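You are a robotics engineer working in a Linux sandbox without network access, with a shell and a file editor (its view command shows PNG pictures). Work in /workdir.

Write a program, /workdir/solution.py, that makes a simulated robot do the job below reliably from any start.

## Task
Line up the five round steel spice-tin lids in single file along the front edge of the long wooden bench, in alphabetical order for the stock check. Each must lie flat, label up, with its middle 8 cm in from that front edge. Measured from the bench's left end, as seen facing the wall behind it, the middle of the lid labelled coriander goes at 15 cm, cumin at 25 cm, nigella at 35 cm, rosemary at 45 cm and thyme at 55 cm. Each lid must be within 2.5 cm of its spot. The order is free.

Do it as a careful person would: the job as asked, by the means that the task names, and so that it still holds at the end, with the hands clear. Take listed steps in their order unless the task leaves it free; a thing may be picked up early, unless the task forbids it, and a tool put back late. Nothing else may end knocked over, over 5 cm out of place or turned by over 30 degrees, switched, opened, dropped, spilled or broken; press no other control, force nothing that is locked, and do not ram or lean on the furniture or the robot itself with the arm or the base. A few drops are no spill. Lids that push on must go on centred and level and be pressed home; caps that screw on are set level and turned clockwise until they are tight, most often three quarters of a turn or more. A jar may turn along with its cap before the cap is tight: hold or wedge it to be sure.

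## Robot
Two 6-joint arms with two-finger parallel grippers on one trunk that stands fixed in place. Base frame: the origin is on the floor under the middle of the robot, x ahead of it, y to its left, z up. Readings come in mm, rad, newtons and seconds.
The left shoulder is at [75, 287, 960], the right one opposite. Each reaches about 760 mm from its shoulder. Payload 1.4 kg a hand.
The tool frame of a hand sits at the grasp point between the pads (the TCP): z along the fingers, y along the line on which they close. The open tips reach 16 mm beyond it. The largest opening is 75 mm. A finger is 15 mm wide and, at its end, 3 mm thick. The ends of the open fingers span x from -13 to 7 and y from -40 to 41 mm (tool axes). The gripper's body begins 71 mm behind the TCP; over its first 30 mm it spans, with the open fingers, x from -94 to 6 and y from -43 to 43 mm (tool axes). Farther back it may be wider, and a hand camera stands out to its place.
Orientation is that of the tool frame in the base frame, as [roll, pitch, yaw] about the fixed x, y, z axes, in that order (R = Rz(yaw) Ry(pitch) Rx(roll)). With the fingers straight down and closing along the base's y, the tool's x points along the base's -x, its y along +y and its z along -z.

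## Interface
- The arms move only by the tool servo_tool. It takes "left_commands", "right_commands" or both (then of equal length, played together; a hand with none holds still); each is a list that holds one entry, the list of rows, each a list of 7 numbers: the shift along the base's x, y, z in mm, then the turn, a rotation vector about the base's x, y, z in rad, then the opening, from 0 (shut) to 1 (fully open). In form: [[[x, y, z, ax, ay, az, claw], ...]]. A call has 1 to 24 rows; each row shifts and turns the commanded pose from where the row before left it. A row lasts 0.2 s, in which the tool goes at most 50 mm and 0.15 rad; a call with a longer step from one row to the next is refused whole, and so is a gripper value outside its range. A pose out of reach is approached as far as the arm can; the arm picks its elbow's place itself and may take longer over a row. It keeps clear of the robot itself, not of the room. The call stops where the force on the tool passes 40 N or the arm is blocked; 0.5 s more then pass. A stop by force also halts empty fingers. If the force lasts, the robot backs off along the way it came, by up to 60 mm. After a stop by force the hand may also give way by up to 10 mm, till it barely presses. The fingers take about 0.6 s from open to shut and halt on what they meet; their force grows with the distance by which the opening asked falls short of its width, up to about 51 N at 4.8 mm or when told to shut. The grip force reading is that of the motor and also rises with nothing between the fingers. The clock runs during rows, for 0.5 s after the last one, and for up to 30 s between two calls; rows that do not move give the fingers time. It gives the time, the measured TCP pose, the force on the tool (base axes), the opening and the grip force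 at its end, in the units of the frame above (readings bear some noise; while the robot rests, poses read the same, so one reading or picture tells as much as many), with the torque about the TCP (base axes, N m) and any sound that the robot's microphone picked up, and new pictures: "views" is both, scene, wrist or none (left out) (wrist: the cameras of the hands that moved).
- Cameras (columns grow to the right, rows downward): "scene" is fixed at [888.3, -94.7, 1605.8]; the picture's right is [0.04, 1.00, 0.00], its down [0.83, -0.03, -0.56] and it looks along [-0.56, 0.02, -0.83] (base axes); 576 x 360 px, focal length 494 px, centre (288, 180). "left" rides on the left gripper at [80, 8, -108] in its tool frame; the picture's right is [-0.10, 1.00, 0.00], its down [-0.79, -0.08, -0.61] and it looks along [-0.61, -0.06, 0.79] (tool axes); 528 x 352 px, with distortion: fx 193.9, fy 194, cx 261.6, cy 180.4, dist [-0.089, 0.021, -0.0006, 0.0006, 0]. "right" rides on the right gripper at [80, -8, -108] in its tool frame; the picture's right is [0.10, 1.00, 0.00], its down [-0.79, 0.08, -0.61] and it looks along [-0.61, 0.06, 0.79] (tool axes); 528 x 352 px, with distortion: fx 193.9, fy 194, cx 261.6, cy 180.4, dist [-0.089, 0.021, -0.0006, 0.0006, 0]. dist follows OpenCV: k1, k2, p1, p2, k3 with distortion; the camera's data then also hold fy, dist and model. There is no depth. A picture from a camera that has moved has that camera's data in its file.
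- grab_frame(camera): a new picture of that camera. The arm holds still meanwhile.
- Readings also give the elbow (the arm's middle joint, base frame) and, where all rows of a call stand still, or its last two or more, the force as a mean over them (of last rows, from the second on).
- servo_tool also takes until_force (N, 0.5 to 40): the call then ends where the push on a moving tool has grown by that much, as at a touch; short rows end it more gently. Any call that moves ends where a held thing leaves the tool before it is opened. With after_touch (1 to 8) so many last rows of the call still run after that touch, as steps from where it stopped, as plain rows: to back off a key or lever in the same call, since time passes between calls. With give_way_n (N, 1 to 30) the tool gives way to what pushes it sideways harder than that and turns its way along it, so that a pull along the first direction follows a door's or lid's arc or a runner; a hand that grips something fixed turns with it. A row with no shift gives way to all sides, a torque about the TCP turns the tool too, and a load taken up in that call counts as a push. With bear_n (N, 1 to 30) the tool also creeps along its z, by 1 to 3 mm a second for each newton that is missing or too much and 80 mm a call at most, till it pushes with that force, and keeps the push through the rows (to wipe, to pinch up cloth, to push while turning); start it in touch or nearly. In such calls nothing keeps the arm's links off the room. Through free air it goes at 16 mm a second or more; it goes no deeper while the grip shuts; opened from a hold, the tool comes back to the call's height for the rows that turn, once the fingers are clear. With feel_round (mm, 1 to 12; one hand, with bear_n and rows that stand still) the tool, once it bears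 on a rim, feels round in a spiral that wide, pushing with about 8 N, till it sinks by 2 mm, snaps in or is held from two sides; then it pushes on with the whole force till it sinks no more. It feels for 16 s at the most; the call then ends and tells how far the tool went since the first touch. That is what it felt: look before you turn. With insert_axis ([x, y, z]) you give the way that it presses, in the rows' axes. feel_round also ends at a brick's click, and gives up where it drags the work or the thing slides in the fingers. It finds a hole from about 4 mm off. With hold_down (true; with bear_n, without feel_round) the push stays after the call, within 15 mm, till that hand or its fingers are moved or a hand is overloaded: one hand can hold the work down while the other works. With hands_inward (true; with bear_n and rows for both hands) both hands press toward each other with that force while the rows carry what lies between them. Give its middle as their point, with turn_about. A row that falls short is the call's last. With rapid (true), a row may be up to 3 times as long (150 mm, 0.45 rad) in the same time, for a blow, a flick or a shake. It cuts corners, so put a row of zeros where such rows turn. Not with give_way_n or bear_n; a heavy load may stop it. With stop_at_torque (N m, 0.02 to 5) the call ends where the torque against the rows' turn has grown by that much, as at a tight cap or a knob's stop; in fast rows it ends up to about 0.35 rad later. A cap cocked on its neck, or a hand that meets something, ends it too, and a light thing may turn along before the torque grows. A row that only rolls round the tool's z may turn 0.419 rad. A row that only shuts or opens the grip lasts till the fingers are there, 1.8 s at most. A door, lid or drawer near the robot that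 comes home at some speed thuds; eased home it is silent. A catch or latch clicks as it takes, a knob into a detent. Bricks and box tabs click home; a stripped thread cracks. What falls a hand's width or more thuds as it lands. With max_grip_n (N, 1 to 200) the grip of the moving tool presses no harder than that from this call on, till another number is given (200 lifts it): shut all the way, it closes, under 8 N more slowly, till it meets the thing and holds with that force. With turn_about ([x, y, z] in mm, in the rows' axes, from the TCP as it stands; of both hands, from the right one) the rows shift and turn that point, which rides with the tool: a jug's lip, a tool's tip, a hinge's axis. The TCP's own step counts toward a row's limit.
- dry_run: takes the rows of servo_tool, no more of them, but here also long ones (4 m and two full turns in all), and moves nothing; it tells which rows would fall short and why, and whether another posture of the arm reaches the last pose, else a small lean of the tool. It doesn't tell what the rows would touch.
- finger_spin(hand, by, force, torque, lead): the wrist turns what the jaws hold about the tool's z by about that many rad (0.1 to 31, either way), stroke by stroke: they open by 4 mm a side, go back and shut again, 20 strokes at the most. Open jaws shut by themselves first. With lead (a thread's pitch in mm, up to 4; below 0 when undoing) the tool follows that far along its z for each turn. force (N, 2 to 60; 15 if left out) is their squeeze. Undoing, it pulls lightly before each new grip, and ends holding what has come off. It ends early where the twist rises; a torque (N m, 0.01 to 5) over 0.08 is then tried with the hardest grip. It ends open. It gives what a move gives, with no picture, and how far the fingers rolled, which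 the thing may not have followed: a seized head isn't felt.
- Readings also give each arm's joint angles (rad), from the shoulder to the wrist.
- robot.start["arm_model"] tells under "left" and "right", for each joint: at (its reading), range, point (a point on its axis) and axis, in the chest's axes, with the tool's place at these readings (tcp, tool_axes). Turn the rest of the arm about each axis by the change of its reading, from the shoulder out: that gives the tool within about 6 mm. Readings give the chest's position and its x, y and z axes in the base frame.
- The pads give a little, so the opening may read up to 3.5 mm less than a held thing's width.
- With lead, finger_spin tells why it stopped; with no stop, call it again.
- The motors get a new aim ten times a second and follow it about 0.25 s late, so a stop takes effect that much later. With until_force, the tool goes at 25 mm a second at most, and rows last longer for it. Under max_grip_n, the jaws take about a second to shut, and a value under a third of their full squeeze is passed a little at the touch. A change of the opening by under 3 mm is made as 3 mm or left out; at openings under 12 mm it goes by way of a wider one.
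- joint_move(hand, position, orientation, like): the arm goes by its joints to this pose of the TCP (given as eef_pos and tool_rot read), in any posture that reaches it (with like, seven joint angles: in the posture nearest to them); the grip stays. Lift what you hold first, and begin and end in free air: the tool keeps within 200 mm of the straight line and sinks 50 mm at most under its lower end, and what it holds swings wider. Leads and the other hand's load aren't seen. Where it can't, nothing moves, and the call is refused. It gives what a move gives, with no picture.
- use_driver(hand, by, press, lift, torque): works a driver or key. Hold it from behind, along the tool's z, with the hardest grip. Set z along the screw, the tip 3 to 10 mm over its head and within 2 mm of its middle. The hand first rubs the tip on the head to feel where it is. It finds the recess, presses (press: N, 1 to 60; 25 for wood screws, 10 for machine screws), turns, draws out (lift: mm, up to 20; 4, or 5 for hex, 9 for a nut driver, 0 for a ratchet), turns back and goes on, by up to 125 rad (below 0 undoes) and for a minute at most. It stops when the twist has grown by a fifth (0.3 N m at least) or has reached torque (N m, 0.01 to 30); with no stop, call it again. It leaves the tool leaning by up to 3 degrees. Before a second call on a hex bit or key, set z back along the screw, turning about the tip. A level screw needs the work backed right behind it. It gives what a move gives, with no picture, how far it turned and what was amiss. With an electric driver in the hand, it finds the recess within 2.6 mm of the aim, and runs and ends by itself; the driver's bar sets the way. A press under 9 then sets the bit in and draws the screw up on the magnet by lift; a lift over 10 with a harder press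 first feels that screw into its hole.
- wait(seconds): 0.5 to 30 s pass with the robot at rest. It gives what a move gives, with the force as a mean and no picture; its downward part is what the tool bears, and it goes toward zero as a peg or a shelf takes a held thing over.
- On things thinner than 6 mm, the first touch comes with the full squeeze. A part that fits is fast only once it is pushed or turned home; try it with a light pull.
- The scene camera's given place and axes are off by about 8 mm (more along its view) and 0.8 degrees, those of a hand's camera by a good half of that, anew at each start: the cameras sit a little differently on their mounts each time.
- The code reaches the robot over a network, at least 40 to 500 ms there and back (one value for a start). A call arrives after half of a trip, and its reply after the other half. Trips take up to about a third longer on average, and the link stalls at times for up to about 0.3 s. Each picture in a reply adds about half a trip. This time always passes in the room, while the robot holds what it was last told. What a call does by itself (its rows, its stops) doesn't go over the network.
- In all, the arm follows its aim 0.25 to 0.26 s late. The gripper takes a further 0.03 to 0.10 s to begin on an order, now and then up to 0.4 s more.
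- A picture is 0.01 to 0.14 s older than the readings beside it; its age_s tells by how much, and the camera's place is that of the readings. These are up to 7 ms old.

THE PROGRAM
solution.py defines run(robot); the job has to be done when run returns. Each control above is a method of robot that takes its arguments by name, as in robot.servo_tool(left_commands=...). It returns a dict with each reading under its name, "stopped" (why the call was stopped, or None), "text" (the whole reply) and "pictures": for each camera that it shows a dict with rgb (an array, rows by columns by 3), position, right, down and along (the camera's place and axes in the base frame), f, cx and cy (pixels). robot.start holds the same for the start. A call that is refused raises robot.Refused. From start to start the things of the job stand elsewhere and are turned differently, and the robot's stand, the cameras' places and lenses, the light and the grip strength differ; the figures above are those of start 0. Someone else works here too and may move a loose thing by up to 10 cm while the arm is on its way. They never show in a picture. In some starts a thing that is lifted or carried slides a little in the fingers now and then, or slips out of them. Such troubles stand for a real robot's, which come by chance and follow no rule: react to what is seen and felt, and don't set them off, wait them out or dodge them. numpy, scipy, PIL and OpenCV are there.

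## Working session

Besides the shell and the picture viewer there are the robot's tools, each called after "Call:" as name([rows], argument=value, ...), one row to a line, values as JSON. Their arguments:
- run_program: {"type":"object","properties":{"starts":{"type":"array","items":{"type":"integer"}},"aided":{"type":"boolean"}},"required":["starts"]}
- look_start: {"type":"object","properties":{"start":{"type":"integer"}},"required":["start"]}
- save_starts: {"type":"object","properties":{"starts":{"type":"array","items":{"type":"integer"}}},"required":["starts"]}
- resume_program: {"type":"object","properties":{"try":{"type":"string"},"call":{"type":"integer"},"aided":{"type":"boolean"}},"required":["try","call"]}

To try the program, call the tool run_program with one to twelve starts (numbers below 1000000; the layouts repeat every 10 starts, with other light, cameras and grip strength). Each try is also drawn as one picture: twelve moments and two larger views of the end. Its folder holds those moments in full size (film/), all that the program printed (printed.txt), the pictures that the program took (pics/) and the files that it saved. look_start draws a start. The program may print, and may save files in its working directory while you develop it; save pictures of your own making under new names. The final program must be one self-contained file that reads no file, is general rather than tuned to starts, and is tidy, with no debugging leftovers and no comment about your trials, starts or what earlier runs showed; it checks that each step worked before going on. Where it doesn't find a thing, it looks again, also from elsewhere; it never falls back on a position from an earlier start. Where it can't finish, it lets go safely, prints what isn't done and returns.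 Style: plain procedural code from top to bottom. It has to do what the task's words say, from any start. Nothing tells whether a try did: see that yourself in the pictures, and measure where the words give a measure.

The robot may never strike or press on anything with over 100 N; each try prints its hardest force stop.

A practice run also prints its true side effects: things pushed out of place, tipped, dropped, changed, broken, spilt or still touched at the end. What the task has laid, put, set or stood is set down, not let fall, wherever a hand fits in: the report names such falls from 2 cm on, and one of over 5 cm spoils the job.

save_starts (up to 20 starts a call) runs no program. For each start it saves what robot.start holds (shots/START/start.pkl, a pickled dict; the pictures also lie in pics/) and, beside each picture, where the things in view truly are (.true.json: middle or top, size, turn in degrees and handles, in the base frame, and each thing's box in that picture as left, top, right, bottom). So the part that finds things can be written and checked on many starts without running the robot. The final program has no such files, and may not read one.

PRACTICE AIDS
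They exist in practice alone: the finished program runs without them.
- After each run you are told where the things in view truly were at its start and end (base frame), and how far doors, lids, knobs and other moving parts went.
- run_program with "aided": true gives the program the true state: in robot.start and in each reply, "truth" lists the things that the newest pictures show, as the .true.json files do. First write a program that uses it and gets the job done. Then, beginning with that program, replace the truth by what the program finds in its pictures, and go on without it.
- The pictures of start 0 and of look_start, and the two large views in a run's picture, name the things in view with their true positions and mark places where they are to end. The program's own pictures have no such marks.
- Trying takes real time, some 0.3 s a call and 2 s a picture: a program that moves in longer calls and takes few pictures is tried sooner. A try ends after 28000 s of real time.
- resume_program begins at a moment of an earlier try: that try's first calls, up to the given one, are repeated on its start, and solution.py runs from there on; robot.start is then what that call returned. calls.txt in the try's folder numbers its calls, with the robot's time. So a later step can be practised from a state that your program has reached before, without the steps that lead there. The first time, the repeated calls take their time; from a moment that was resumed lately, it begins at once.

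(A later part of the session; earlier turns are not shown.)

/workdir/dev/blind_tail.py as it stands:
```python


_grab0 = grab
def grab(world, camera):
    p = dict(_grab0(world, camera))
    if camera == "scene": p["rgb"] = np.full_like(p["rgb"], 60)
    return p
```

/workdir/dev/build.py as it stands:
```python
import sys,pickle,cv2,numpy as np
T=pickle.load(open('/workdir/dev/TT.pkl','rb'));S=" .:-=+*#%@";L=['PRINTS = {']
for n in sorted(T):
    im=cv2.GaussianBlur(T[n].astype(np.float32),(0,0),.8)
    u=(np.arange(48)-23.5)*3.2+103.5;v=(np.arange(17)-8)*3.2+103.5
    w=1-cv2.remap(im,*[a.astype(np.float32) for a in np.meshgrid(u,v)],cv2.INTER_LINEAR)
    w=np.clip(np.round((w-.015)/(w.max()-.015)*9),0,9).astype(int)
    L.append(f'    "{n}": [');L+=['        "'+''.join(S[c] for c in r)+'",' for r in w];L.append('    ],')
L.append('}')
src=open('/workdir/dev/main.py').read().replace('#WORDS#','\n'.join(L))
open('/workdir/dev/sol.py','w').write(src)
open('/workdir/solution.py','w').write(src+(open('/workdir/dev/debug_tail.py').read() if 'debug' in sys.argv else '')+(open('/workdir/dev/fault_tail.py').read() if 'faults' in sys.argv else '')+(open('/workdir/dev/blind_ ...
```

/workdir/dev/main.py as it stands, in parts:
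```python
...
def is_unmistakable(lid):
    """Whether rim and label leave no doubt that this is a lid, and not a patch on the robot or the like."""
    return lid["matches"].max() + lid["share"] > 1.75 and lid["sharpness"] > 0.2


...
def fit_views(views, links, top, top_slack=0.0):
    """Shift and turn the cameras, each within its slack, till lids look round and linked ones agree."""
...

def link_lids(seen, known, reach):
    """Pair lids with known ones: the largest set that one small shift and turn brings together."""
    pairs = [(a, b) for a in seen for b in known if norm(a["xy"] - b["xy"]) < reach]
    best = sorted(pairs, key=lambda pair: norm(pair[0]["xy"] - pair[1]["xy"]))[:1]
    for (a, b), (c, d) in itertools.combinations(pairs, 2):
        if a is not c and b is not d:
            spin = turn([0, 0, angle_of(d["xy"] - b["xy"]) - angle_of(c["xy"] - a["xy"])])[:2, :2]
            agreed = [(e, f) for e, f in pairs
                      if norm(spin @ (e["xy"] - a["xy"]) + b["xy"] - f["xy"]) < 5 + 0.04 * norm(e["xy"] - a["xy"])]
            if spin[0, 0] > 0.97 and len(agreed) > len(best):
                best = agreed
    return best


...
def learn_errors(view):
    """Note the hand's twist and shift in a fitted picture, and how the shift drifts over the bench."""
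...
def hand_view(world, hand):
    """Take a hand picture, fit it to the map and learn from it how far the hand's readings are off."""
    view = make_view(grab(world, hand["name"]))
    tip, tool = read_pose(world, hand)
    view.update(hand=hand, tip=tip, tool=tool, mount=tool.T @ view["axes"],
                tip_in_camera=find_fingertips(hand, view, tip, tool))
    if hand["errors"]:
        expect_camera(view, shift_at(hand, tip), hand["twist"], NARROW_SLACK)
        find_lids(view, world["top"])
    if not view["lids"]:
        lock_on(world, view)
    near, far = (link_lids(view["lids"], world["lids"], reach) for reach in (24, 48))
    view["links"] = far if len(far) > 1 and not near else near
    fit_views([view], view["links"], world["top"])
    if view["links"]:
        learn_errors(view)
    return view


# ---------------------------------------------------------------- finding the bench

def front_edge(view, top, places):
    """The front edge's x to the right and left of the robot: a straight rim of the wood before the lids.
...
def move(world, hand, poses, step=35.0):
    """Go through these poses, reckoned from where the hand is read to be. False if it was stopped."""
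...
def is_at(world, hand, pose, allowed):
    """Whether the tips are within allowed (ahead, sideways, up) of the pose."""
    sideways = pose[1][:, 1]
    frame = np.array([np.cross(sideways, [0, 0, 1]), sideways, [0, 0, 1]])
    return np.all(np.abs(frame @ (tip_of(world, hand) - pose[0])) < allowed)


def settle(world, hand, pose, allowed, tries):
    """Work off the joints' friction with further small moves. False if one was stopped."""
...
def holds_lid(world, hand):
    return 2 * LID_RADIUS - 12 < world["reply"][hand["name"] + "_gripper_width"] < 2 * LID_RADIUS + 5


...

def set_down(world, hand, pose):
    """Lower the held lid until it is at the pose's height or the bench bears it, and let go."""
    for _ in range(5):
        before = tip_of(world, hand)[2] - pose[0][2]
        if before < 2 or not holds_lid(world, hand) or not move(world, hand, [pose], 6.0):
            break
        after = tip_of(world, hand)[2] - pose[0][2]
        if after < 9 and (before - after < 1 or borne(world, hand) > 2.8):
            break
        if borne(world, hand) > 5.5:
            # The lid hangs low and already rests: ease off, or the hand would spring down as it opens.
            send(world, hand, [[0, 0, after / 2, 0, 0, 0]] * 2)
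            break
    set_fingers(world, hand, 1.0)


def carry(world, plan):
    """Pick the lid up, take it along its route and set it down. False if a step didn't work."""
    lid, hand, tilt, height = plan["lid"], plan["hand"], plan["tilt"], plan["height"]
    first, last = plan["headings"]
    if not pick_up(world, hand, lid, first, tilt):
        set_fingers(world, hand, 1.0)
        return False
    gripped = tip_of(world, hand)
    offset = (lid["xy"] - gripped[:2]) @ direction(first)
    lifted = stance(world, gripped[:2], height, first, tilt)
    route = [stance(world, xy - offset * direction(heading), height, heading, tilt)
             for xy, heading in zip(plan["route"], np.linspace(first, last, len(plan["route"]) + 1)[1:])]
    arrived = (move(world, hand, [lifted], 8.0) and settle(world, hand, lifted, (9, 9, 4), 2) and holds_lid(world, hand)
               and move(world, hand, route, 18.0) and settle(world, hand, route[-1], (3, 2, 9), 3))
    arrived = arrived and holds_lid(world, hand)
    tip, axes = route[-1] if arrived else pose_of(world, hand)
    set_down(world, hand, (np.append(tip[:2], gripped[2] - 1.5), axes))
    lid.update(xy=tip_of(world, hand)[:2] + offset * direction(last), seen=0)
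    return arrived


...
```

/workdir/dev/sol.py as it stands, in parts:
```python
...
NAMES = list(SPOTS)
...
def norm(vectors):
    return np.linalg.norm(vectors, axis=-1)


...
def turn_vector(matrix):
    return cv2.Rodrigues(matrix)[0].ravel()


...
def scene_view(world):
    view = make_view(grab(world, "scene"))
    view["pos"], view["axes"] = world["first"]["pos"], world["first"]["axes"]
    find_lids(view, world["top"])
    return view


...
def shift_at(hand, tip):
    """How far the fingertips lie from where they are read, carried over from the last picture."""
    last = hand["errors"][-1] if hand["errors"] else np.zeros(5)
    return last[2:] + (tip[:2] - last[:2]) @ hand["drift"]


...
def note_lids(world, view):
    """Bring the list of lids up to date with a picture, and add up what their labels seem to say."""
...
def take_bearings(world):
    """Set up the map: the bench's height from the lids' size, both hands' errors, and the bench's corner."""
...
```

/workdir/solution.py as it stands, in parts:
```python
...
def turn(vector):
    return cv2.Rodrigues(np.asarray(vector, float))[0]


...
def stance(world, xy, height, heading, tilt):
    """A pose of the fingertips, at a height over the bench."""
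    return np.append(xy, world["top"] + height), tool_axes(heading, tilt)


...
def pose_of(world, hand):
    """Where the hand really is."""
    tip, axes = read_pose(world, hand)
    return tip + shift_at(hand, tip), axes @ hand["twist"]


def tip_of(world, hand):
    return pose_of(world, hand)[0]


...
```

```bash
cd /workdir && cat > dev/replay.py <<'E'
"""Replay a try's pictures through the perception code: replay.py RUN_DIR [first_shown]"""
import sys,glob,json,os,pickle,cv2,numpy as np
from scipy.spatial.transform import Rotation as Rt
sys.path.insert(0,'/workdir/dev');import sol as S
np.set_printoptions(precision=1,suppress=True,linewidth=200)
d=sys.argv[1]+'/pics/'
def load(n):
    p=json.load(open(d+n+'.json'));p['rgb']=cv2.imread(d+n+'.png')[...,::-1].copy();return p
st=pickle.load(open('/workdir/shots/1000/start.pkl','rb'))
mount={}
for h in('left','right'):
    p=st['pictures'][h];R=Rt.from_euler('xyz',st[h+'_tool_rot']).as_matrix()
    mount[h]=(R.T@(np.array(p['position'])-st[h+'_eef_pos']),R.T@np.column_stack([p[k] for k in('right','down','along')]))
def setpose(world,h,p):
    R=np.column_stack([p[k] for k in('right','down','along')])@mount[h][1].T
    R=Rt.from_matrix(R)
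    world['reply'][h+'_tool_rot']=R.as_euler('xyz');world['reply'][h+'_eef_pos']=np.array(p['position'])-R.as_matrix()@mount[h][0]
Q=sorted(os.path.basename(f)[:-4] for f in glob.glob(d+'*.png') if not os.path.basename(f).startswith('000'))
cur=[None]
def grab(world,cam):
    n=Q.pop(0);assert n.endswith(cam),(n,cam);p=load(n);cur[0]=n
    if cam!='scene':setpose(world,cam,p)
    return p
S.grab=grab;S.go_out=lambda *a:True
def desc(v): return " ".join("%s(%.0f,%.0f|%.2f %.2f s%.2f)"%(S.NAMES[np.argmax(l["matches"])][:3],*l["xy"],l["sharpness"],l["matches"].max(),l['share']) for l in v["lids"])
hv=S.hand_view
def hand_view(w,h):
    v=hv(w,h);print(cur[0],'links',len(v['links']),'shift',S.shift_at(h,v['tip']),'twist',np.degrees(S.turn_vector(h['twist'])),'tipcam',v['tip_in_camera'],desc(v));return v
S.hand_view=hand_view
lo=S.lock_on
def lock_on(w,v): lo(w,v);print('  lock_on')
S.lock_on=lock_on
chest=np.array(st['chest position'],float)
hands=[{"name":n,"base":chest+np.array(st["arm_model"][n]["point"][0])*[1,1,0],"errors":[],"drift":np.zeros((2,3)),"twist":np.eye(3),"opening":1.0,"parked":False} for n in("left","right")]
world={"robot":None,"reply":{},"hands":hands,"lids":[],"looks":0}
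for h in('left','right'):setpose(world,h,load('000_'+h))
print(S.take_bearings(world),world['top'],world.get('corner'))
views={}
while Q:
    cam=Q[0].split('_')[1]
    if cam=='scene':
        v=S.scene_view(world);print(cur[0],desc(v))
    else: v=S.hand_view(world,hands[cam=='right'])
    S.note_lids(world,v);views[cur[0]]=v
pickle.dump((views,world['top']),open('/tmp/replay.pkl','wb'))
E
python3 dev/build.py && python3 dev/replay.py runs/031_start2108 | cut -c1-260
```

```text
  lock_on
005_right links 4 shift [-1.8  7.6 -4.8] twist [-0.9  5.2 -3.8] tipcam [  3.1 -16.1 140.4] cor(519,-113|0.40 0.92 s1.00) nig(522,-283|0.54 0.95 s0.94) cum(556,0|0.27 0.81 s1.00) cor(531,-396|0.51 0.87 s0.62)
008_right links 5 shift [-10.3  15.4  -6.3] twist [ 0.4  3.4 -3.1] tipcam [  3.3 -16.3 140.7] nig(521,-281|0.72 0.94 s1.00) cor(519,-111|0.46 0.94 s1.00) thy(532,-398|0.65 0.92 s0.92) cum(557,-0|0.29 0.87 s0.93) ros(577,-196|0.43 0.93 s0.69)
  lock_on
013_left links 4 shift [-9.6 13.6 -3.4] twist [-0.2  1.4 -7.4] tipcam [ -3.2 -19.8 141.1] nig(521,-282|0.34 0.94 s1.00) ros(578,-195|0.31 0.94 s0.97) cor(519,-112|0.47 0.98 s0.88) cum(557,-3|0.43 0.95 s0.79)
016_left links 4 shift [-14.8  11.4  -5.6] twist [-0.4  1.2 -7.4] tipcam [ -3.2 -19.9 141.1] cor(519,-113|0.58 0.98 s1.00) ros(578,-194|0.32 0.94 s0.97) cum(557,-3|0.55 0.97 s0.88) nig(521,-280|0.34 0.91 s0.62)
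019_left links 2 shift [ 6.6 -3.8  7.7] twist [ 4.6  5.1 -8.8] tipcam [ -3.2 -19.9 141.5] cor(527,-121|0.39 0.91 s1.00) cor(564,-13|0.54 0.92 s0.71)
022_left links 0 shift [ 7.6 -4.   8.4] twist [ 4.6  5.1 -8.8] tipcam [ -3.2 -19.9 141.4] cor(548,-140|0.30 0.97 s0.97)
True 817.1916473696189 [338.2 328.7]
025_scene ros(587,-205|0.52 0.93 s1.00) cum(565,-12|0.55 0.93 s1.00) thy(539,-407|0.44 0.91 s1.00) cor(526,-122|0.51 0.91 s1.00) nig(528,-290|0.46 0.91 s1.00)
028_right links 3 shift [-4.4 -7.1 -6.6] twist [ 0.9  4.  -2.7] tipcam [  3.2 -16.4 140.7] cor(527,-122|1.12 0.96 s0.94) cum(564,-12|0.49 0.94 s0.94) ros(586,-205|0.69 0.96 s0.65)
030_right links 2 shift [-4.4 -7.9 -7.5] twist [ 1.1  3.9 -2.9] tipcam [  3.2 -16.4 140.6] cum(564,-12|0.49 0.95 s0.96) cor(527,-122|1.31 0.92 s0.75)
031_scene ros(587,-205|0.52 0.94 s1.00) thy(539,-407|0.44 0.91 s1.00) nig(528,-290|0.46 0.91 s1.00) cum(565,-12|0.55 0.93 s0.96) cor(526,-121|0.51 0.90 s0.79)
048_scene ros(587,-205|0.52 0.93 s1.00) cor(526,-122|0.51 0.91 s1.00) cum(425,81|0.47 0.91 s1.00) thy(539,-407|0.44 0.91 s1.00) nig(528,-290|0.46 0.91 s1.00)
050_right links 3 shift [-4.5  4.  -5.9] twist [ 1.1  3.7 -2.3] tipcam [  3.2 -16.4 140.7] thy(540,-408|0.43 0.96 s1.00) nig(528,-289|0.54 0.96 s0.90) cor(526,-122|0.38 0.85 s0.94)
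054_right links 3 shift [-5.5  6.4 -5.2] twist [ 1.1  4.1 -2.4] tipcam [  3.2 -16.4 140.7] thy(540,-409|0.39 0.95 s0.92) nig(528,-289|0.50 0.97 s0.90) cor(526,-121|0.31 0.78 s0.97)
055_scene ros(587,-205|0.52 0.94 s1.00) cum(425,81|0.47 0.92 s1.00) cor(526,-122|0.51 0.91 s1.00) thy(539,-407|0.44 0.91 s1.00) nig(528,-289|0.47 0.91 s0.88)
071_scene ros(587,-205|0.52 0.93 s1.00) cum(425,81|0.47 0.91 s1.00) cor(526,-122|0.51 0.91 s1.00) nig(428,-23|0.46 0.88 s1.00) thy(539,-407|0.44 0.91 s0.94)
073_right links 2 shift [-4.1  9.6 -6.3] twist [ 0.7  4.  -2.1] tipcam [  3.2 -16.4 140.7] thy(539,-408|0.53 0.96 s0.94) ros(587,-204|0.32 0.88 s0.93)
075_right links 2 shift [-5.7  9.3 -6.1] twist [ 0.4  4.1 -2.2] tipcam [  3.1 -16.5 140.7] thy(539,-409|0.52 0.96 s0.90) ros(588,-202|0.27 0.85 s0.97)
076_scene ros(587,-205|0.52 0.93 s1.00) cor(526,-122|0.51 0.92 s1.00) cum(425,81|0.47 0.91 s1.00) nig(428,-23|0.46 0.89 s1.00) thy(539,-411|0.44 0.92 s0.86)
090_scene ros(587,-205|0.52 0.93 s1.00) cum(425,81|0.47 0.92 s1.00) cor(526,-122|0.51 0.91 s1.00) nig(428,-23|0.46 0.88 s1.00) thy(432,-219|0.43 0.86 s1.00)
093_left links 0 shift [ 5.4 -3.7  7. ] twist [ 4.6  5.1 -8.8] tipcam [ -3.2 -19.8 141.5] cor(443,-277|0.30 0.90 s0.90)
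098_scene ros(587,-205|0.52 0.93 s1.00) cum(425,81|0.47 0.92 s1.00) cor(526,-122|0.51 0.91 s1.00) nig(428,-23|0.46 0.89 s1.00) thy(432,-219|0.43 0.86 s1.00)
101_left links 0 shift [ 5.5 -3.7  7.1] twist [ 4.6  5.1 -8.8] tipcam [ -3.2 -19.8 141.5] cor(444,-273|0.29 0.87 s0.79)
106_scene ros(587,-205|0.52 0.94 s1.00) cum(425,81|0.47 0.91 s1.00) cor(526,-122|0.51 0.91 s1.00) nig(428,-23|0.46 0.89 s1.00) thy(432,-219|0.43 0.86 s1.00)
108_right links 3 shift [-4.1 -3.1 -6.1] twist [-0.1  4.1 -2.2] tipcam [  3.1 -16.5 140.7] ros(587,-205|0.52 0.95 s1.00) cor(526,-122|0.55 0.93 s0.98) nig(428,-22|0.44 0.94 s0.97)
113_right links 3 shift [-4.9 -4.9 -5.8] twist [ 0.5  4.3 -2.1] tipcam [  3.1 -16.5 140.7] cor(525,-122|0.50 0.93 s0.96) ros(588,-206|0.47 0.95 s0.90) nig(427,-22|0.36 0.84 s0.88)
127_scene ros(587,-205|0.52 0.93 s1.00) cor(520,88|0.52 0.92 s1.00) cum(425,81|0.47 0.91 s1.00) nig(428,-23|0.46 0.89 s1.00) thy(432,-219|0.43 0.86 s1.00)
129_right links 1 shift [-4.5  0.5 -6.6] twist [ 1.   4.2 -2.5] tipcam [  3.1 -16.5 140.7] ros(587,-205|0.55 0.98 s0.92)
131_right links 1 shift [-4.9  2.1 -6.5] twist [ 0.8  4.2 -2.3] tipcam [  3.1 -16.5 140.8] ros(587,-205|0.51 0.98 s0.94)
132_scene cor(520,88|0.52 0.93 s1.00) cum(425,81|0.47 0.91 s1.00) nig(428,-23|0.46 0.88 s1.00) ros(587,-205|0.52 0.93 s0.88)
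146_scene cor(520,88|0.52 0.92 s1.00) cum(425,81|0.47 0.91 s1.00) nig(428,-23|0.46 0.88 s1.00) ros(424,-120|0.45 0.88 s1.00) thy(432,-219|0.43 0.86 s1.00)
148_left links 1 shift [-11.4   2.5  -1.3] twist [ 0.3  0.2 -6.4] tipcam [ -3.2 -19.8 141.5] cum(426,81|0.82 0.95 s0.96) ros(426,-21|0.35 0.82 s0.82) cor(520,87|0.48 0.80 s0.83)
151_scene cor(520,88|0.52 0.92 s1.00) cum(425,81|0.47 0.91 s1.00) nig(428,-23|0.46 0.89 s1.00) ros(424,-120|0.45 0.88 s1.00) thy(432,-219|0.43 0.86 s1.00)
154_right links 2 shift [-4.  -8.3 -9.3] twist [ 1.5  3.9 -3. ] tipcam [  3.1 -16.5 140.8] cum(425,81|1.03 0.96 s0.96) cor(519,88|0.55 0.96 s0.96)
158_right links 2 shift [-4.5 -7.9 -9.9] twist [ 1.9  4.1 -3.3] tipcam [  3.5 -17.1 141.9] cum(425,81|1.05 0.95 s0.98) cor(519,87|0.49 0.95 s0.96)
159_scene nig(428,-23|0.46 0.91 s1.00) ros(424,-120|0.45 0.88 s1.00) thy(432,-219|0.43 0.85 s1.00) cor(520,88|0.53 0.94 s0.85)
175_scene cum(425,81|0.47 0.91 s1.00) cor(423,182|0.47 0.91 s1.00) nig(428,-23|0.46 0.89 s1.00) ros(424,-120|0.45 0.88 s1.00) thy(432,-219|0.43 0.86 s1.00)
177_left links 1 shift [-11.9   1.7  -2.1] twist [ 0.2  0.1 -6.4] tipcam [ -3.1 -19.7 141.1] cor(423,182|0.69 0.99 s0.90)
180_right links 2 shift [-1.5 -6.2 -7.4] twist [ 3.   3.3 -3.1] tipcam [  3.5 -17.1 141.9] nig(427,-24|0.76 0.95 s1.00) ros(425,-119|1.05 0.96 s0.90)
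182_right links 3 shift [-2.1 -3.5 -5.6] twist [ 1.1  2.7 -3. ] tipcam [  3.5 -17.1 141.9] thy(432,-219|0.80 0.95 s0.92) nig(428,-22|0.45 0.97 s0.90) cum(424,82|0.32 0.83 s0.90) ros(424,-121|0.65 0.82 s0.88)
185_scene cor(423,182|0.47 0.92 s1.00) cum(425,81|0.47 0.91 s1.00) nig(428,-23|0.46 0.89 s1.00) ros(424,-120|0.45 0.88 s1.00) thy(432,-219|0.43 0.86 s1.00)
```

```bash
cd /workdir && python3 - <<'E'
import glob,re,numpy as np
J=[]
for f in sorted(glob.glob('runs/02[2-8]*/debug.txt')+glob.glob('runs/014*/debug.txt')+glob.glob('runs/032*/debug.txt')):
    if '014_start36' in f: continue
    last={};n={};lock=False
    for l in open(f):
        if 'lock_on' in l: lock=True
        m=re.search(r'view (\w) links (\d) shift \[(.*?)\] twist \[(.*?)\]',l)
        if m:
            h=m.group(1);s=np.array(m.group(3).split(),float);t=np.array(m.group(4).split(),float);n[h]=n.get(h,0)+1
            if h in last and int(m.group(2)):
                J.append((np.linalg.norm(t-last[h][1]),np.linalg.norm(s-last[h][0]),abs(s-last[h][0])[2],n[h],int(m.group(2)),lock,f[5:-10],l.strip()[:230]))
            last[h]=(s,t);lock=False
a=np.array([j[:5] for j in J]);print(len(a))
for k,nm in enumerate(('twist','shift','dz')):print(nm,np.percentile(a[a[:,3]>2,k],[50,90,99,99.8,100]).round(1))
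print('second view twist',np.percentile(a[a[:,3]==2,0],[50,90,99,100]).round(1))
for j in sorted(J,reverse=True)[:16]:print('%.1f %.0f dz%.0f n%d l%d'%j[:5],*j[5:])
E
```

```text
1602
twist [ 0.5  1.4  3.   3.5 15.5]
shift [ 2.4 10.1 24.6 33.6 43.9]
dz [ 0.9  4.8 19.5 23.1 30.9]
second view twist [0.4 0.8 5.1 6.3]
15.5 20 dz13 n13 l1 True 024_start139 394.8   view r links 1 shift [-12.5  12.1  -6.8] twist [ 1.9 14.7  0.7] tipcam [  0.5 -16.9 139.2] nig(426,71|1.03 0.99 0.81)
6.3 10 dz5 n2 l4 True 023_start128 69.0   view l links 4 shift [5.6 7.1 4.7] twist [ 0.7  2.8 -5.6] tipcam [ -3.5 -12.4 143.7] cor(530,-121|0.46 0.96 0.94) ros(585,-206|0.32 0.95 0.93) nig(526,-292|0.34 0.93 0.93) cor(570,-12|0.43 0.94 0.94)
5.7 9 dz4 n2 l4 True 023_start108 68.5   view l links 4 shift [6.1 5.8 3.8] twist [ 0.6  2.2 -5.2] tipcam [ -6.7 -13.3 141.6] cor(529,-122|0.45 0.96 0.93) nig(523,-291|0.34 0.95 0.92) ros(583,-207|0.31 0.94 0.91) cum(571,-14|0.41 0.96 0.93)
3.8 9 dz0 n2 l3 True 023_start128 45.4   view r links 3 shift [-4.9  7.7  0.5] twist [ 1.2  3.6 -0.6] tipcam [ -6.1 -17.8 146.2] cor(529,-121|0.39 0.97 0.93) cum(570,-13|0.28 0.94 0.92) nig(526,-290|0.52 0.97 0.89)
3.7 20 dz18 n7 l3 False 023_start108 110.2   view l links 3 shift [-3.  -9.1 20.4] twist [-2.2  3.1 -7.2] tipcam [ -6.6 -13.2 141.4] cum(573,-20|0.37 0.95 0.94) cor(530,-127|0.35 0.92 0.89) cor(582,-198|0.24 0.86 0.86) nig(608,390|0.33 0.84 0.84)
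3.7 12 dz1 n2 l3 True 023_start108 45.5   view r links 3 shift [-6.7  9.4  1.3] twist [ 1.4  3.3 -0.7] tipcam [ -6.5 -20.7 141.2] cor(528,-122|0.39 0.94 0.90) cum(571,-15|0.27 0.95 0.92) nig(523,-290|0.52 0.97 0.88)
3.6 20 dz20 n4 l3 False 026_start139 80.8   view l links 3 shift [-5.4 -1.2 20.9] twist [-1.1  3.7 -1.9] tipcam [ -4.1 -16.2 137.8] cor(531,-12|0.37 0.96 0.93) ros(586,-91|0.25 0.87 0.84) nig(526,-176|0.26 0.86 0.77) cum(567,535|0.38 0.79 0.79)
3.5 37 dz6 n3 l1 False 024_start135 201.1   view r links 1 shift [ -0.2 -10.9 -12.4] twist [ 1.1  6.1 -0.5] tipcam [ -2.1 -14.5 143.6] thy(539,-50|0.55 0.98 0.87) nig(529,86|0.33 0.95 0.88)
3.5 7 dz3 n14 l1 False 024_start139 421.8   view r links 1 shift [-13.3  18.3  -4.2] twist [ 4.2 16.6 -1.1] tipcam [  0.6 -16.9 139.2] nig(426,70|0.98 0.92 0.81)
3.5 20 dz18 n3 l1 False 014_start35 145.4   view r links 1 shift [  2.4  -6.8 -17.9] twist [ 0.8  5.5 -0.6] tipcam [  2.  -19.1 140.4] thy(543,-45|0.64 0.95 0.80) nig(435,93|0.60 0.93 0.77)
3.4 17 dz7 n3 l3 False 025_start45 68.3   view l links 3 shift [8.5 1.6 4.3] twist [-3.4 -0.7  1.3] tipcam [  0.8 -15.8 140.5] cum(576,348|0.72 0.99 0.88) cor(535,239|0.54 0.99 0.96) ros(594,155|0.32 0.96 0.92) nig(534,71|0.25 0.94 0.89)
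3.4 12 dz12 n2 l1 False 025_start45 19.7   view r links 1 shift [ -3.9 -30.8 -22.6] twist [5.2 5.  2.3] tipcam [  4.8 -18.1 137.3] nig(536,54|0.81 0.96 0.83) thy(535,-66|0.84 0.97 0.82) ros(602,133|0.47 0.94 0.92) cor(552,224|0.49 0.91 0.88)
3.3 7 dz7 n5 l2 False 022_start1115 101.2   view l links 2 shift [-1.8  7.2  6.3] twist [-1.4 -3.4  0.5] tipcam [ -0.7 -21.  137. ] cor(530,246|0.67 0.97 0.93) cum(567,356|0.47 0.95 0.87) nig(531,78|0.43 0.93 0.86) ros(587,164|0.39 0.93 0.89)
3.3 16 dz5 n3 l2 False 022_start1115 81.2   view l links 2 shift [ 0.9  7.6 -0.2] twist [-3.1 -0.9  0.5] tipcam [ -0.8 -21.  137.1] cum(568,356|0.69 0.98 0.88) ros(589,163|0.30 0.95 0.93) cor(529,246|0.50 0.96 0.94)
3.2 2 dz1 n3 l3 False 025_start53 71.3   view l links 3 shift [2.2 6.  3. ] twist [-2.5 -1.8 -1.2] tipcam [  0.6 -22.  134.8] cor(532,199|0.52 0.97 0.94) cum(573,309|0.69 0.98 0.83) ros(591,114|0.31 0.91 0.89)
3.2 21 dz15 n3 l3 False 028_start143 73.4   view l links 3 shift [ 3.4 -0.2  5.1] twist [-2.6 -1.6 -0.5] tipcam [  1.7 -19.2 138.8] cum(575,303|0.70 0.99 0.83) ros(591,109|0.32 0.93 0.90) cor(533,194|0.53 0.97 0.94) nig(530,25|0.26 0.91 0.90)
```

```bash
cd /workdir && python3 - <<'E'
p='dev/main.py';s=open(p).read()
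old='''    fit_views([view], view["links"], world["top"])
    if view["links"]:
        learn_errors(view)
    return view
'''
new='''    fit_views([view], view["links"], world["top"])
    if is_strained(view):
        view["lids"] = [lid for lid in view["lids"] if is_unmistakable(lid)]
        view["links"] = [link for link in view["links"] if is_unmistakable(link[0])]
        fit_views([view], view["links"], world["top"])
    if view["links"]:
        learn_errors(view)
    return view
'''
assert old in s;s=s.replace(old,new)
old='''def link_lids(seen, known, reach):'''
new='''def is_strained(view):
    """Whether the fit turned the camera far beyond its slack, as a wrongly traced rim can make it do."""
    _, axes, _, _, turn_slack = view["prior"]
    return norm(turn_vector(view["axes"] @ axes.T)) > 4 * turn_slack


def link_lids(seen, known, reach):'''
assert old in s;s=s.replace(old,new)
old='''def set_down(world, hand, pose):'''
new='''def follow(world, hand, route):
    """Take the held lid from waypoint to waypoint; a leg on which the arm falls short is taken up again."""
    for pose in route:
        for _ in range(3):
            if not (holds_lid(world, hand) and move(world, hand, [pose], 18.0)):
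                return False
            if is_at(world, hand, pose, 20):
                break
        else:
            return False
    return settle(world, hand, route[-1], (3, 2, 9), 3) and holds_lid(world, hand)


def set_down(world, hand, pose):'''
assert old in s;s=s.replace(old,new)
old='''    arrived = (move(world, hand, [lifted], 8.0) and settle(world, hand, lifted, (9, 9, 4), 2) and holds_lid(world, hand)
               and move(world, hand, route, 18.0) and settle(world, hand, route[-1], (3, 2, 9), 3))
    arrived = arrived and holds_lid(world, hand)
'''
new='''    is_lifted = move(world, hand, [lifted], 8.0) and settle(world, hand, lifted, (9, 9, 4), 2)
    arrived = is_lifted and follow(world, hand, route)
'''
assert old in s;s=s.replace(old,new)
open(p,'w').write(s)
E
python3 dev/build.py && cp dev/final_v6.py solution.py
sed -i 's/^lo=S.lock_on/st0=S.is_strained\ndef is_strained(v):\n    r=st0(v)\n    if r: print("  STRAINED",cur[0],round(np.degrees(S.norm(S.turn_vector(v["axes"]@v["prior"][1].T))),1),desc(v))\n    return r\nS.is_strained=is_strained\nlo=S.lock_on/' dev/replay.py
python3 dev/replay.py runs/031_start2108 | grep "left\|True" | cut -c1-230
nproc
ls -d runs/030_* runs/031_* | OMP_NUM_THREADS=1 xargs -P 4 -I{} sh -c 'python3 dev/replay.py {} > /tmp/rp_$(basename {}).txt 2>&1'; grep -A1 "STRAINED\|Error" /tmp/rp_*.txt | cut -c1-260
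```

```text
013_left links 4 shift [-9.6 13.6 -3.4] twist [-0.2  1.4 -7.4] tipcam [ -3.2 -19.8 141.1] nig(521,-282|0.34 0.94 s1.00) ros(578,-195|0.31 0.94 s0.97) cor(519,-112|0.47 0.98 s0.88) cum(557,-3|0.43 0.95 s0.79)
016_left links 4 shift [-14.8  11.4  -5.6] twist [-0.4  1.2 -7.4] tipcam [ -3.2 -19.9 141.1] cor(519,-113|0.58 0.98 s1.00) ros(578,-194|0.32 0.94 s0.97) cum(557,-3|0.55 0.97 s0.88) nig(521,-280|0.34 0.91 s0.62)
  STRAINED 019_left 6.6 cor(527,-121|0.39 0.91 s1.00) cor(564,-13|0.54 0.92 s0.71)
019_left links 1 shift [-8.6  2.8  0.1] twist [ 0.1  0.9 -7.5] tipcam [ -3.2 -19.9 141.5] cor(527,-122|0.39 0.91 s1.00)
022_left links 2 shift [-10.4   2.5   0.3] twist [ 0.1  0.4 -7.3] tipcam [ -3.2 -19.9 141.4] cor(527,-122|0.33 0.94 s1.00) ros(586,-205|0.23 0.83 s1.00)
True 817.1916473696189 [340.4 332.7]
093_left links 2 shift [-9.6  6.3 -4. ] twist [ 0.2  0.9 -6.9] tipcam [ -3.2 -19.8 141.5] thy(432,-220|0.33 0.95 s1.00) cor(526,-121|0.41 0.96 s0.83)
101_left links 2 shift [-10.    6.4  -4. ] twist [ 0.2  0.8 -6.7] tipcam [ -3.2 -19.8 141.5] thy(432,-220|0.34 0.94 s1.00) cor(526,-121|0.42 0.95 s0.83)
148_left links 3 shift [-12.4   2.6  -1.5] twist [-0. -0. -7.] tipcam [ -3.2 -19.8 141.5] cor(520,88|0.42 0.97 s1.00) nig(427,-23|0.44 0.93 s1.00) cum(425,81|0.91 0.95 s0.96)
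177_left links 1 shift [-11.7   1.2  -2.2] twist [ 0.   0.1 -7. ] tipcam [ -3.1 -19.7 141.1] cor(423,182|0.69 0.98 s0.90)
2
Still running in the background as job /tmp/bash_jobs.1000/e085da259cc8 (pid 10342).
```

```bash
cd /workdir && python3 - <<'E'
# errors at the end of route moves (held lid, target height 19 or 36) in earlier logs
import glob,re,numpy as np
E=[]
for f in sorted(glob.glob('runs/02[2-8]*/debug.txt')):
    prev=None
    for l in open(f):
        m=re.search(r'move (\w) (\d+) \[(.*?)\] err \[(.*?)\] F \[(.*?)\] w (\S+) ?(.*)',l)
        if m:
            p=np.array(m.group(3).split(),float);e=np.array(m.group(4).split(),float);w=float(m.group(6))
            if 55<w<70 and p[2] in(19,36) and prev is not None and np.linalg.norm(p[:2]-prev[:2])>5: E.append(np.abs(e))
            prev=p
E=np.array(E);print(len(E));print(np.percentile(E,[50,90,99,99.7],axis=0).round(1))
E
```

```text
355
[[ 1.8  1.7  5.4]
 [ 3.9  3.6 10.2]
 [ 5.5  5.8 15.2]
 [ 6.4  6.6 18.1]]
```

```bash
cd /workdir; ls /tmp/rp_*.txt | wc -l; wc -l /tmp/rp_*.txt | tail -30; grep -A1 "STRAINED\|Error" /tmp/rp_*.txt | cut -c1-260
```

```text
16
   38 /tmp/rp_030_start61.txt
   34 /tmp/rp_030_start62.txt
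   34 /tmp/rp_030_start63.txt
   34 /tmp/rp_030_start64.txt
   33 /tmp/rp_030_start65.txt
   35 /tmp/rp_030_start66.txt
   34 /tmp/rp_030_start67.txt
   36 /tmp/rp_030_start68.txt
   34 /tmp/rp_030_start69.txt
   36 /tmp/rp_030_start70.txt
   33 /tmp/rp_030_start71.txt
   34 /tmp/rp_030_start72.txt
    0 /tmp/rp_031_start2003.txt
    0 /tmp/rp_031_start2014.txt
    0 /tmp/rp_031_start2025.txt
    0 /tmp/rp_031_start2036.txt
  415 total
```

```bash
cd /workdir && python3 dev/build.py debug faults && echo built
```

```text
built
```

Call:
run_program(starts=[2108,142,100,2118,2121,2127], aided=true)

```text
start 2108: the program ran to its end; ended at 607 s after 213 calls; force stops 0; side effects: none; picture: runs/034_start2108/film.png
truly, at the start (base frame, mm): coriander tin lid middle [530.0, -125.0, 827.0], turned 180.0 degrees; long bench top [480.0, -500.0, 820.0], turned 180.0 degrees; cumin tin lid middle [570.0, -15.0, 827.0], turned 180.0 degrees; nigella tin lid middle [530.0, -295.0, 827.0], turned 180.0 degrees; rosemary tin lid middle [590.0, -210.0, 827.0], turned 180.0 degrees; thyme tin lid middle [540.0, -415.0, 827.0], turned 180.0 degrees
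truly, at the end (base frame, mm): coriander tin lid middle [430.0, 180.0, 827.0], turned -158.0 degrees; long bench top [480.0, -500.0, 820.0], turned 180.0 degrees; cumin tin lid middle [431.0, 82.0, 827.0], turned 168.0 degrees; nigella tin lid middle [432.0, -16.0, 827.0], turned -162.0 degrees; rosemary tin lid middle [431.0, -121.0, 827.0], turned -164.0 degrees; thyme tin lid middle [431.0, -222.0, 827.0], turned -151.0 degrees
Done: all five lids lie at their spots.

start 142: the program ran to its end; ended at 515 s after 180 calls; force stops 0; side effects: none; picture: runs/034_start142/film.png
truly, at the start (base frame, mm): coriander tin lid middle [580.0, 155.0, 827.0], turned 180.0 degrees; long bench top [530.0, -450.0, 820.0], turned 180.0 degrees; cumin tin lid middle [620.0, 265.0, 827.0], turned 180.0 degrees; nigella tin lid middle [580.0, -15.0, 827.0], turned 180.0 degrees; rosemary tin lid middle [640.0, 70.0, 827.0], turned 180.0 degrees; thyme tin lid middle [590.0, -135.0, 827.0], turned 180.0 degrees
truly, at the end (base frame, mm): coriander tin lid middle [482.0, 228.0, 827.0], turned -174.0 degrees; long bench top [530.0, -450.0, 820.0], turned 180.0 degrees; cumin tin lid middle [484.0, 127.0, 827.0], turned 161.0 degrees; nigella tin lid middle [484.0, 28.0, 827.0], turned -173.0 degrees; rosemary tin lid middle [484.0, -71.0, 827.0], turned 160.0 degrees; thyme tin lid middle [483.0, -171.0, 827.0], turned 179.0 degrees
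Done: all five lids lie at their spots.

start 100: the program ran to its end; ended at 547 s after 217 calls; force stops 0; side effects: none; picture: runs/034_start100/film.png
truly, at the start (base frame, mm): coriander tin lid middle [530.0, -57.0, 827.0], turned 180.0 degrees; long bench top [480.0, -450.0, 820.0], turned 180.0 degrees; cumin tin lid middle [570.0, 53.0, 827.0], turned 180.0 degrees; nigella tin lid middle [530.0, -227.0, 827.0], turned 180.0 degrees; rosemary tin lid middle [590.0, -142.0, 827.0], turned 180.0 degrees; thyme tin lid middle [540.0, -347.0, 827.0], turned 180.0 degrees
truly, at the end (base frame, mm): coriander tin lid middle [430.0, 225.0, 827.0], turned -143.0 degrees; long bench top [480.0, -450.0, 820.0], turned 180.0 degrees; cumin tin lid middle [430.0, 132.0, 827.0], turned -166.0 degrees; nigella tin lid middle [429.0, 32.0, 827.0], turned -167.0 degrees; rosemary tin lid middle [423.0, -76.0, 827.0], turned -166.0 degrees; thyme tin lid middle [431.0, -170.0, 827.0], turned -155.0 degrees
Done: all five lids lie at their spots.

start 2118: the program ran to its end; ended at 501 s after 183 calls; force stops 0; side effects: none; picture: runs/034_start2118/film.png
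truly, at the start (base frame, mm): coriander tin lid middle [530.0, -125.0, 827.0], turned 180.0 degrees; long bench top [480.0, -500.0, 820.0], turned 180.0 degrees; cumin tin lid middle [570.0, -15.0, 827.0], turned 180.0 degrees; nigella tin lid middle [530.0, -295.0, 827.0], turned 180.0 degrees; rosemary tin lid middle [590.0, -210.0, 827.0], turned 180.0 degrees; thyme tin lid middle [540.0, -415.0, 827.0], turned 180.0 degrees
truly, at the end (base frame, mm): coriander tin lid middle [431.0, 180.0, 827.0], turned -158.0 degrees; long bench top [480.0, -500.0, 820.0], turned 180.0 degrees; cumin tin lid middle [435.0, 81.0, 827.0], turned -163.0 degrees; nigella tin lid middle [435.0, -22.0, 827.0], turned -144.0 degrees; rosemary tin lid middle [433.0, -121.0, 827.0], turned -156.0 degrees; thyme tin lid middle [431.0, -223.0, 827.0], turned -148.0 degrees
Done: all five lids lie at their spots.

start 2121: the program ran to its end; ended at 521 s after 203 calls; force stops 0; side effects: none; picture: runs/034_start2121/film.png
truly, at the start (base frame, mm): coriander tin lid middle [580.0, 79.0, 827.0], turned 180.0 degrees; long bench top [530.0, -450.0, 820.0], turned 180.0 degrees; cumin tin lid middle [620.0, 189.0, 827.0], turned 180.0 degrees; nigella tin lid middle [580.0, -91.0, 827.0], turned 180.0 degrees; rosemary tin lid middle [640.0, -6.0, 827.0], turned 180.0 degrees; thyme tin lid middle [590.0, -211.0, 827.0], turned 180.0 degrees
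truly, at the end (base frame, mm): coriander tin lid middle [481.0, 228.0, 827.0], turned -167.0 degrees; long bench top [530.0, -450.0, 820.0], turned 180.0 degrees; cumin tin lid middle [479.0, 130.0, 827.0], turned 169.0 degrees; nigella tin lid middle [478.0, 32.0, 827.0], turned 174.0 degrees; rosemary tin lid middle [480.0, -70.0, 827.0], turned 174.0 degrees; thyme tin lid middle [480.0, -170.0, 827.0], turned -173.0 degrees
Done: all five lids lie at their spots.

start 2127: the program ran to its end; ended at 540 s after 220 calls; force stops 0; side effects: none; picture: runs/034_start2127/film.png
truly, at the start (base frame, mm): coriander tin lid middle [530.0, 270.0, 827.0], turned 180.0 degrees; long bench top [480.0, -400.0, 820.0], turned 180.0 degrees; cumin tin lid middle [570.0, 380.0, 827.0], turned 180.0 degrees; nigella tin lid middle [530.0, 100.0, 827.0], turned 180.0 degrees; rosemary tin lid middle [590.0, 185.0, 827.0], turned 180.0 degrees; thyme tin lid middle [540.0, -20.0, 827.0], turned 180.0 degrees
truly, at the end (base frame, mm): coriander tin lid middle [435.0, 277.0, 827.0], turned -179.0 degrees; long bench top [480.0, -400.0, 820.0], turned 180.0 degrees; cumin tin lid middle [435.0, 177.0, 827.0], turned 152.0 degrees; nigella tin lid middle [434.0, 77.0, 827.0], turned -175.0 degrees; rosemary tin lid middle [434.0, -22.0, 827.0], turned 107.0 degrees; thyme tin lid middle [433.0, -123.0, 827.0], turned 164.0 degrees
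Done: all five lids lie at their spots.
```

```bash
cd /workdir && cp dev/final_v6.py solution.py; wc -l /tmp/rp_031*.txt | tail -13; grep -A1 "STRAINED\|Error" /tmp/rp_*.txt | cut -c1-260; python3 - <<'E'
import glob,re
for f in sorted(glob.glob('runs/034*/debug.txt')):
    L=open(f).read().split('\n')
    print(f,sum('CARRY' in l and 'True' in l for l in L),'ok',sum('CARRY' in l and 'False' in l for l in L),'failed',sum('FAULT drop' in l for l in L),'drops',sum('FAULT shove' in l for l in L),'shoves')
    for i,l in enumerate(L):
        m=re.search(r'move (\w) (\d+) \[(.*?)\] err \[(.*?)\] F \[(.*?)\] w (\S+) ?(.*)',l)
        if m and max(abs(float(x)) for x in m.group(4).split())>20 and 55<float(m.group(6))<70: print('\n'.join(x[:130] for x in L[i:i+3]))
E
```

```text
   33 /tmp/rp_031_start2003.txt
   35 /tmp/rp_031_start2014.txt
   33 /tmp/rp_031_start2025.txt
   34 /tmp/rp_031_start2036.txt
   35 /tmp/rp_031_start2047.txt
   35 /tmp/rp_031_start2058.txt
   35 /tmp/rp_031_start2069.txt
   37 /tmp/rp_031_start2070.txt
    0 /tmp/rp_031_start2081.txt
    0 /tmp/rp_031_start2092.txt
    0 /tmp/rp_031_start2108.txt
    0 /tmp/rp_031_start2116.txt
  277 total
/tmp/rp_031_start2047.txt:  STRAINED 015_left 4.8 cor(518,287|0.65 0.96 s0.92) nig(515,119|0.42 0.92 s0.93) ros(575,202|0.40 0.86 s0.92)
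/tmp/rp_031_start2047.txt-015_left links 3 shift [-11.8  18.8  11.9] twist [-0.4 -1.6  1.9] tipcam [ -1.7 -15.3 141.2] cor(518,287|0.65 0.96 s0.92) nig(515,119|0.42 0.92 s0.93) ros(575,202|0.40 0.86 s0.92)
runs/034_start100/debug.txt 7 ok 4 failed 2 drops 2 shoves
runs/034_start142/debug.txt 8 ok 0 failed 0 drops 2 shoves
runs/034_start2108/debug.txt 7 ok 5 failed 2 drops 2 shoves
runs/034_start2118/debug.txt 6 ok 3 failed 2 drops 1 shoves
runs/034_start2121/debug.txt 7 ok 3 failed 1 drops 2 shoves
runs/034_start2127/debug.txt 8 ok 3 failed 2 drops 2 shoves
```

```bash
cd /workdir && python3 dev/build.py && cat >> solution.py <<'E'


def run(robot):
    hand = {"name": "left", "errors": [np.array([516, -115, -8.2, 11.4, -4.2])], "drift": np.zeros((2, 3)), "twist": turn(np.radians([-0.3, 0.9, -7.0])), "opening": 0.0}
    world = {"robot": robot, "reply": robot.start, "top": 817.29}
    s0 = send
    def s(world, hand, rows):
        r = s0(world, hand, rows); p = world["reply"]
        print(len(rows), np.round(tip_of(world, hand) - [0, 0, 817.29], 1), p["left_force"], p["left_gripper_width"], p["stopped"], "out of reach" in p["text"]); return r
    globals()["send"] = s
    route = [stance(world, xy, 19, np.radians(h), np.radians(37.2)) for xy, h in (([524.7, 133.9], -30), ([424.3, 182.8], -17.8))]
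    print(follow(world, hand, route))
    set_down(world, hand, (np.append(route[-1][0][:2], 817.29 + 1.9), route[-1][1]))
    tip, axes = pose_of(world, hand)
    move(world, hand, [(tip + [-12, 0, 30], axes), (tip + [-36, 0, 65], axes)])
E
```

```text
(no output)
```

Call:
resume_program(try="runs/032_start2108", call=87, aided=true)

```text
start 2108: the program ran to its end; ended at 254 s after 7 calls; force stops 0; side effects: none; picture: runs/035_start2108/film.png
truly, at the start (base frame, mm): coriander tin lid middle [530.0, -125.0, 827.0], turned 180.0 degrees; long bench top [480.0, -500.0, 820.0], turned 180.0 degrees; cumin tin lid middle [570.0, -15.0, 827.0], turned 180.0 degrees; nigella tin lid middle [530.0, -295.0, 827.0], turned 180.0 degrees; rosemary tin lid middle [590.0, -210.0, 827.0], turned 180.0 degrees; thyme tin lid middle [540.0, -415.0, 827.0], turned 180.0 degrees
truly, at the end (base frame, mm): coriander tin lid middle [427.0, 173.0, 827.0], turned -156.0 degrees; long bench top [480.0, -500.0, 820.0], turned 180.0 degrees; cumin tin lid middle [433.0, 81.0, 827.0], turned -163.0 degrees; nigella tin lid middle [434.0, -23.0, 827.0], turned -144.0 degrees; rosemary tin lid middle [590.0, -210.0, 827.0], turned 180.0 degrees; thyme tin lid middle [430.0, -221.0, 827.0], turned -154.0 degrees; white dough box lid middle [620.0, 7.0, 609.0], turned -90.0 degrees
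16 [ 524.3 -113.6    5.7] [5.0, -5.3, -1.1] 67.4 None True
15 [527.1 134.4  23.8] [2.9, -0.7, -0.9] 67.4 None False
8 [425.3 183.8  22. ] [3.2, -1.5, -2.0] 67.4 None False
True
5 [426.4 181.7   9.3] [-0.2, 0.9, 1.4] 67.4 None False
3 [424.  182.8   1.1] [0.7, -0.2, 1.1] 67.4 None False
3 [424.  183.4   1.2] [-1.2, 0.7, 1.3] 75.0 None False
4 [388.5 182.9  61. ] [2.5, 0.3, -0.3] 75.0 None False
```

```bash
cd /workdir && python3 dev/build.py; cat > dev/knocks.py <<'E'
"""From replay outputs: lids that shifted a little between scene pictures (a carry moves one lid far)."""
import sys,re,numpy as np
for f in sys.argv[1:]:
    known=[];out=[];n=0
    for l in open(f):
        if re.match(r'\d+_scene',l):
            P=[np.array(m,float) for m in re.findall(r'\((-?\d+),(-?\d+)\|\S+ (?:0\.8|0\.9)\d s(?:0\.9|1\.0)',l)]
            for p in P:
                d=[np.linalg.norm(p-k) for k in known]
                if d and min(d)<45:
                    i=int(np.argmin(d))
                    if d[i]>4.5: out.append('%s %s->%s'%(l[:9],known[i],p))
                    known[i]=p
                else: known.append(p);n+=1
    print(f[8:-4],'places',n,*out)
E
python3 dev/knocks.py /tmp/rp_*.txt;  grep -A1 "STRAINED\|Error" /tmp/rp_*.txt | cut -c1-200
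```

```text
030_start61 places 10
030_start62 places 10
030_start63 places 9
030_start64 places 9
030_start65 places 10
030_start66 places 10
030_start67 places 7
030_start68 places 10
030_start69 places 10
030_start70 places 10
030_start71 places 10
030_start72 places 9
031_start2003 places 10
031_start2014 places 6
031_start2025 places 10
031_start2036 places 9
031_start2047 places 10
031_start2058 places 10
031_start2069 places 7
031_start2070 places 7
031_start2081 places 7
031_start2092 places 9
031_start2108 places 11
031_start2116 places 10
/tmp/rp_031_start2047.txt:  STRAINED 015_left 4.8 cor(518,287|0.65 0.96 s0.92) nig(515,119|0.42 0.92 s0.93) ros(575,202|0.40 0.86 s0.92)
/tmp/rp_031_start2047.txt-015_left links 3 shift [-11.8  18.8  11.9] twist [-0.4 -1.6  1.9] tipcam [ -1.7 -15.3 141.2] cor(518,287|0.65 0.96 s0.92) nig(515,119|0.42 0.92 s0.93) ros(575,202|0.40 0.86 s
--
/tmp/rp_031_start2108.txt:  STRAINED 019_left 6.6 cor(527,-121|0.39 0.91 s1.00) cor(564,-13|0.54 0.92 s0.71)
/tmp/rp_031_start2108.txt-019_left links 1 shift [-8.6  2.8  0.1] twist [ 0.1  0.9 -7.5] tipcam [ -3.2 -19.9 141.5] cor(527,-122|0.39 0.91 s1.00)
```

```bash
cd /workdir && python3 dev/build.py && cp solution.py dev/final_v7.py && cp dev/main.py dev/main_v7.py && diff dev/final_v6.py solution.py; awk 'length>120' solution.py | wc -l; grep -c "truth\|pickle\|open(" solution.py; md5sum solution.py
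```

```text
427a428,433
> def is_strained(view):
>     """Whether the fit turned the camera far beyond its slack, as a wrongly traced rim can make it do."""
>     _, axes, _, _, turn_slack = view["prior"]
>     return norm(turn_vector(view["axes"] @ axes.T)) > 4 * turn_slack
> 
> 
537a544,547
>     if is_strained(view):
>         view["lids"] = [lid for lid in view["lids"] if is_unmistakable(lid)]
>         view["links"] = [link for link in view["links"] if is_unmistakable(link[0])]
>         fit_views([view], view["links"], world["top"])
1071a1082,1094
> def follow(world, hand, route):
>     """Take the held lid from waypoint to waypoint; a leg on which the arm falls short is taken up again."""
>     for pose in route:
>         for _ in range(3):
>             if not (holds_lid(world, hand) and move(world, hand, [pose], 18.0)):
>                 return False
>             if is_at(world, hand, pose, 20):
>                 break
>         else:
>             return False
>     return settle(world, hand, route[-1], (3, 2, 9), 3) and holds_lid(world, hand)
> 
> 
1100,1102c1123,1124
<     arrived = (move(world, hand, [lifted], 8.0) and settle(world, hand, lifted, (9, 9, 4), 2) and holds_lid(world, hand)
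<                and move(world, hand, route, 18.0) and settle(world, hand, route[-1], (3, 2, 9), 3))
<     arrived = arrived and holds_lid(world, hand)
---
>     is_lifted = move(world, hand, [lifted], 8.0) and settle(world, hand, lifted, (9, 9, 4), 2)
>     arrived = is_lifted and follow(world, hand, route)
0
0
cebf0e110290106599e5b327a0b20417  solution.py
```

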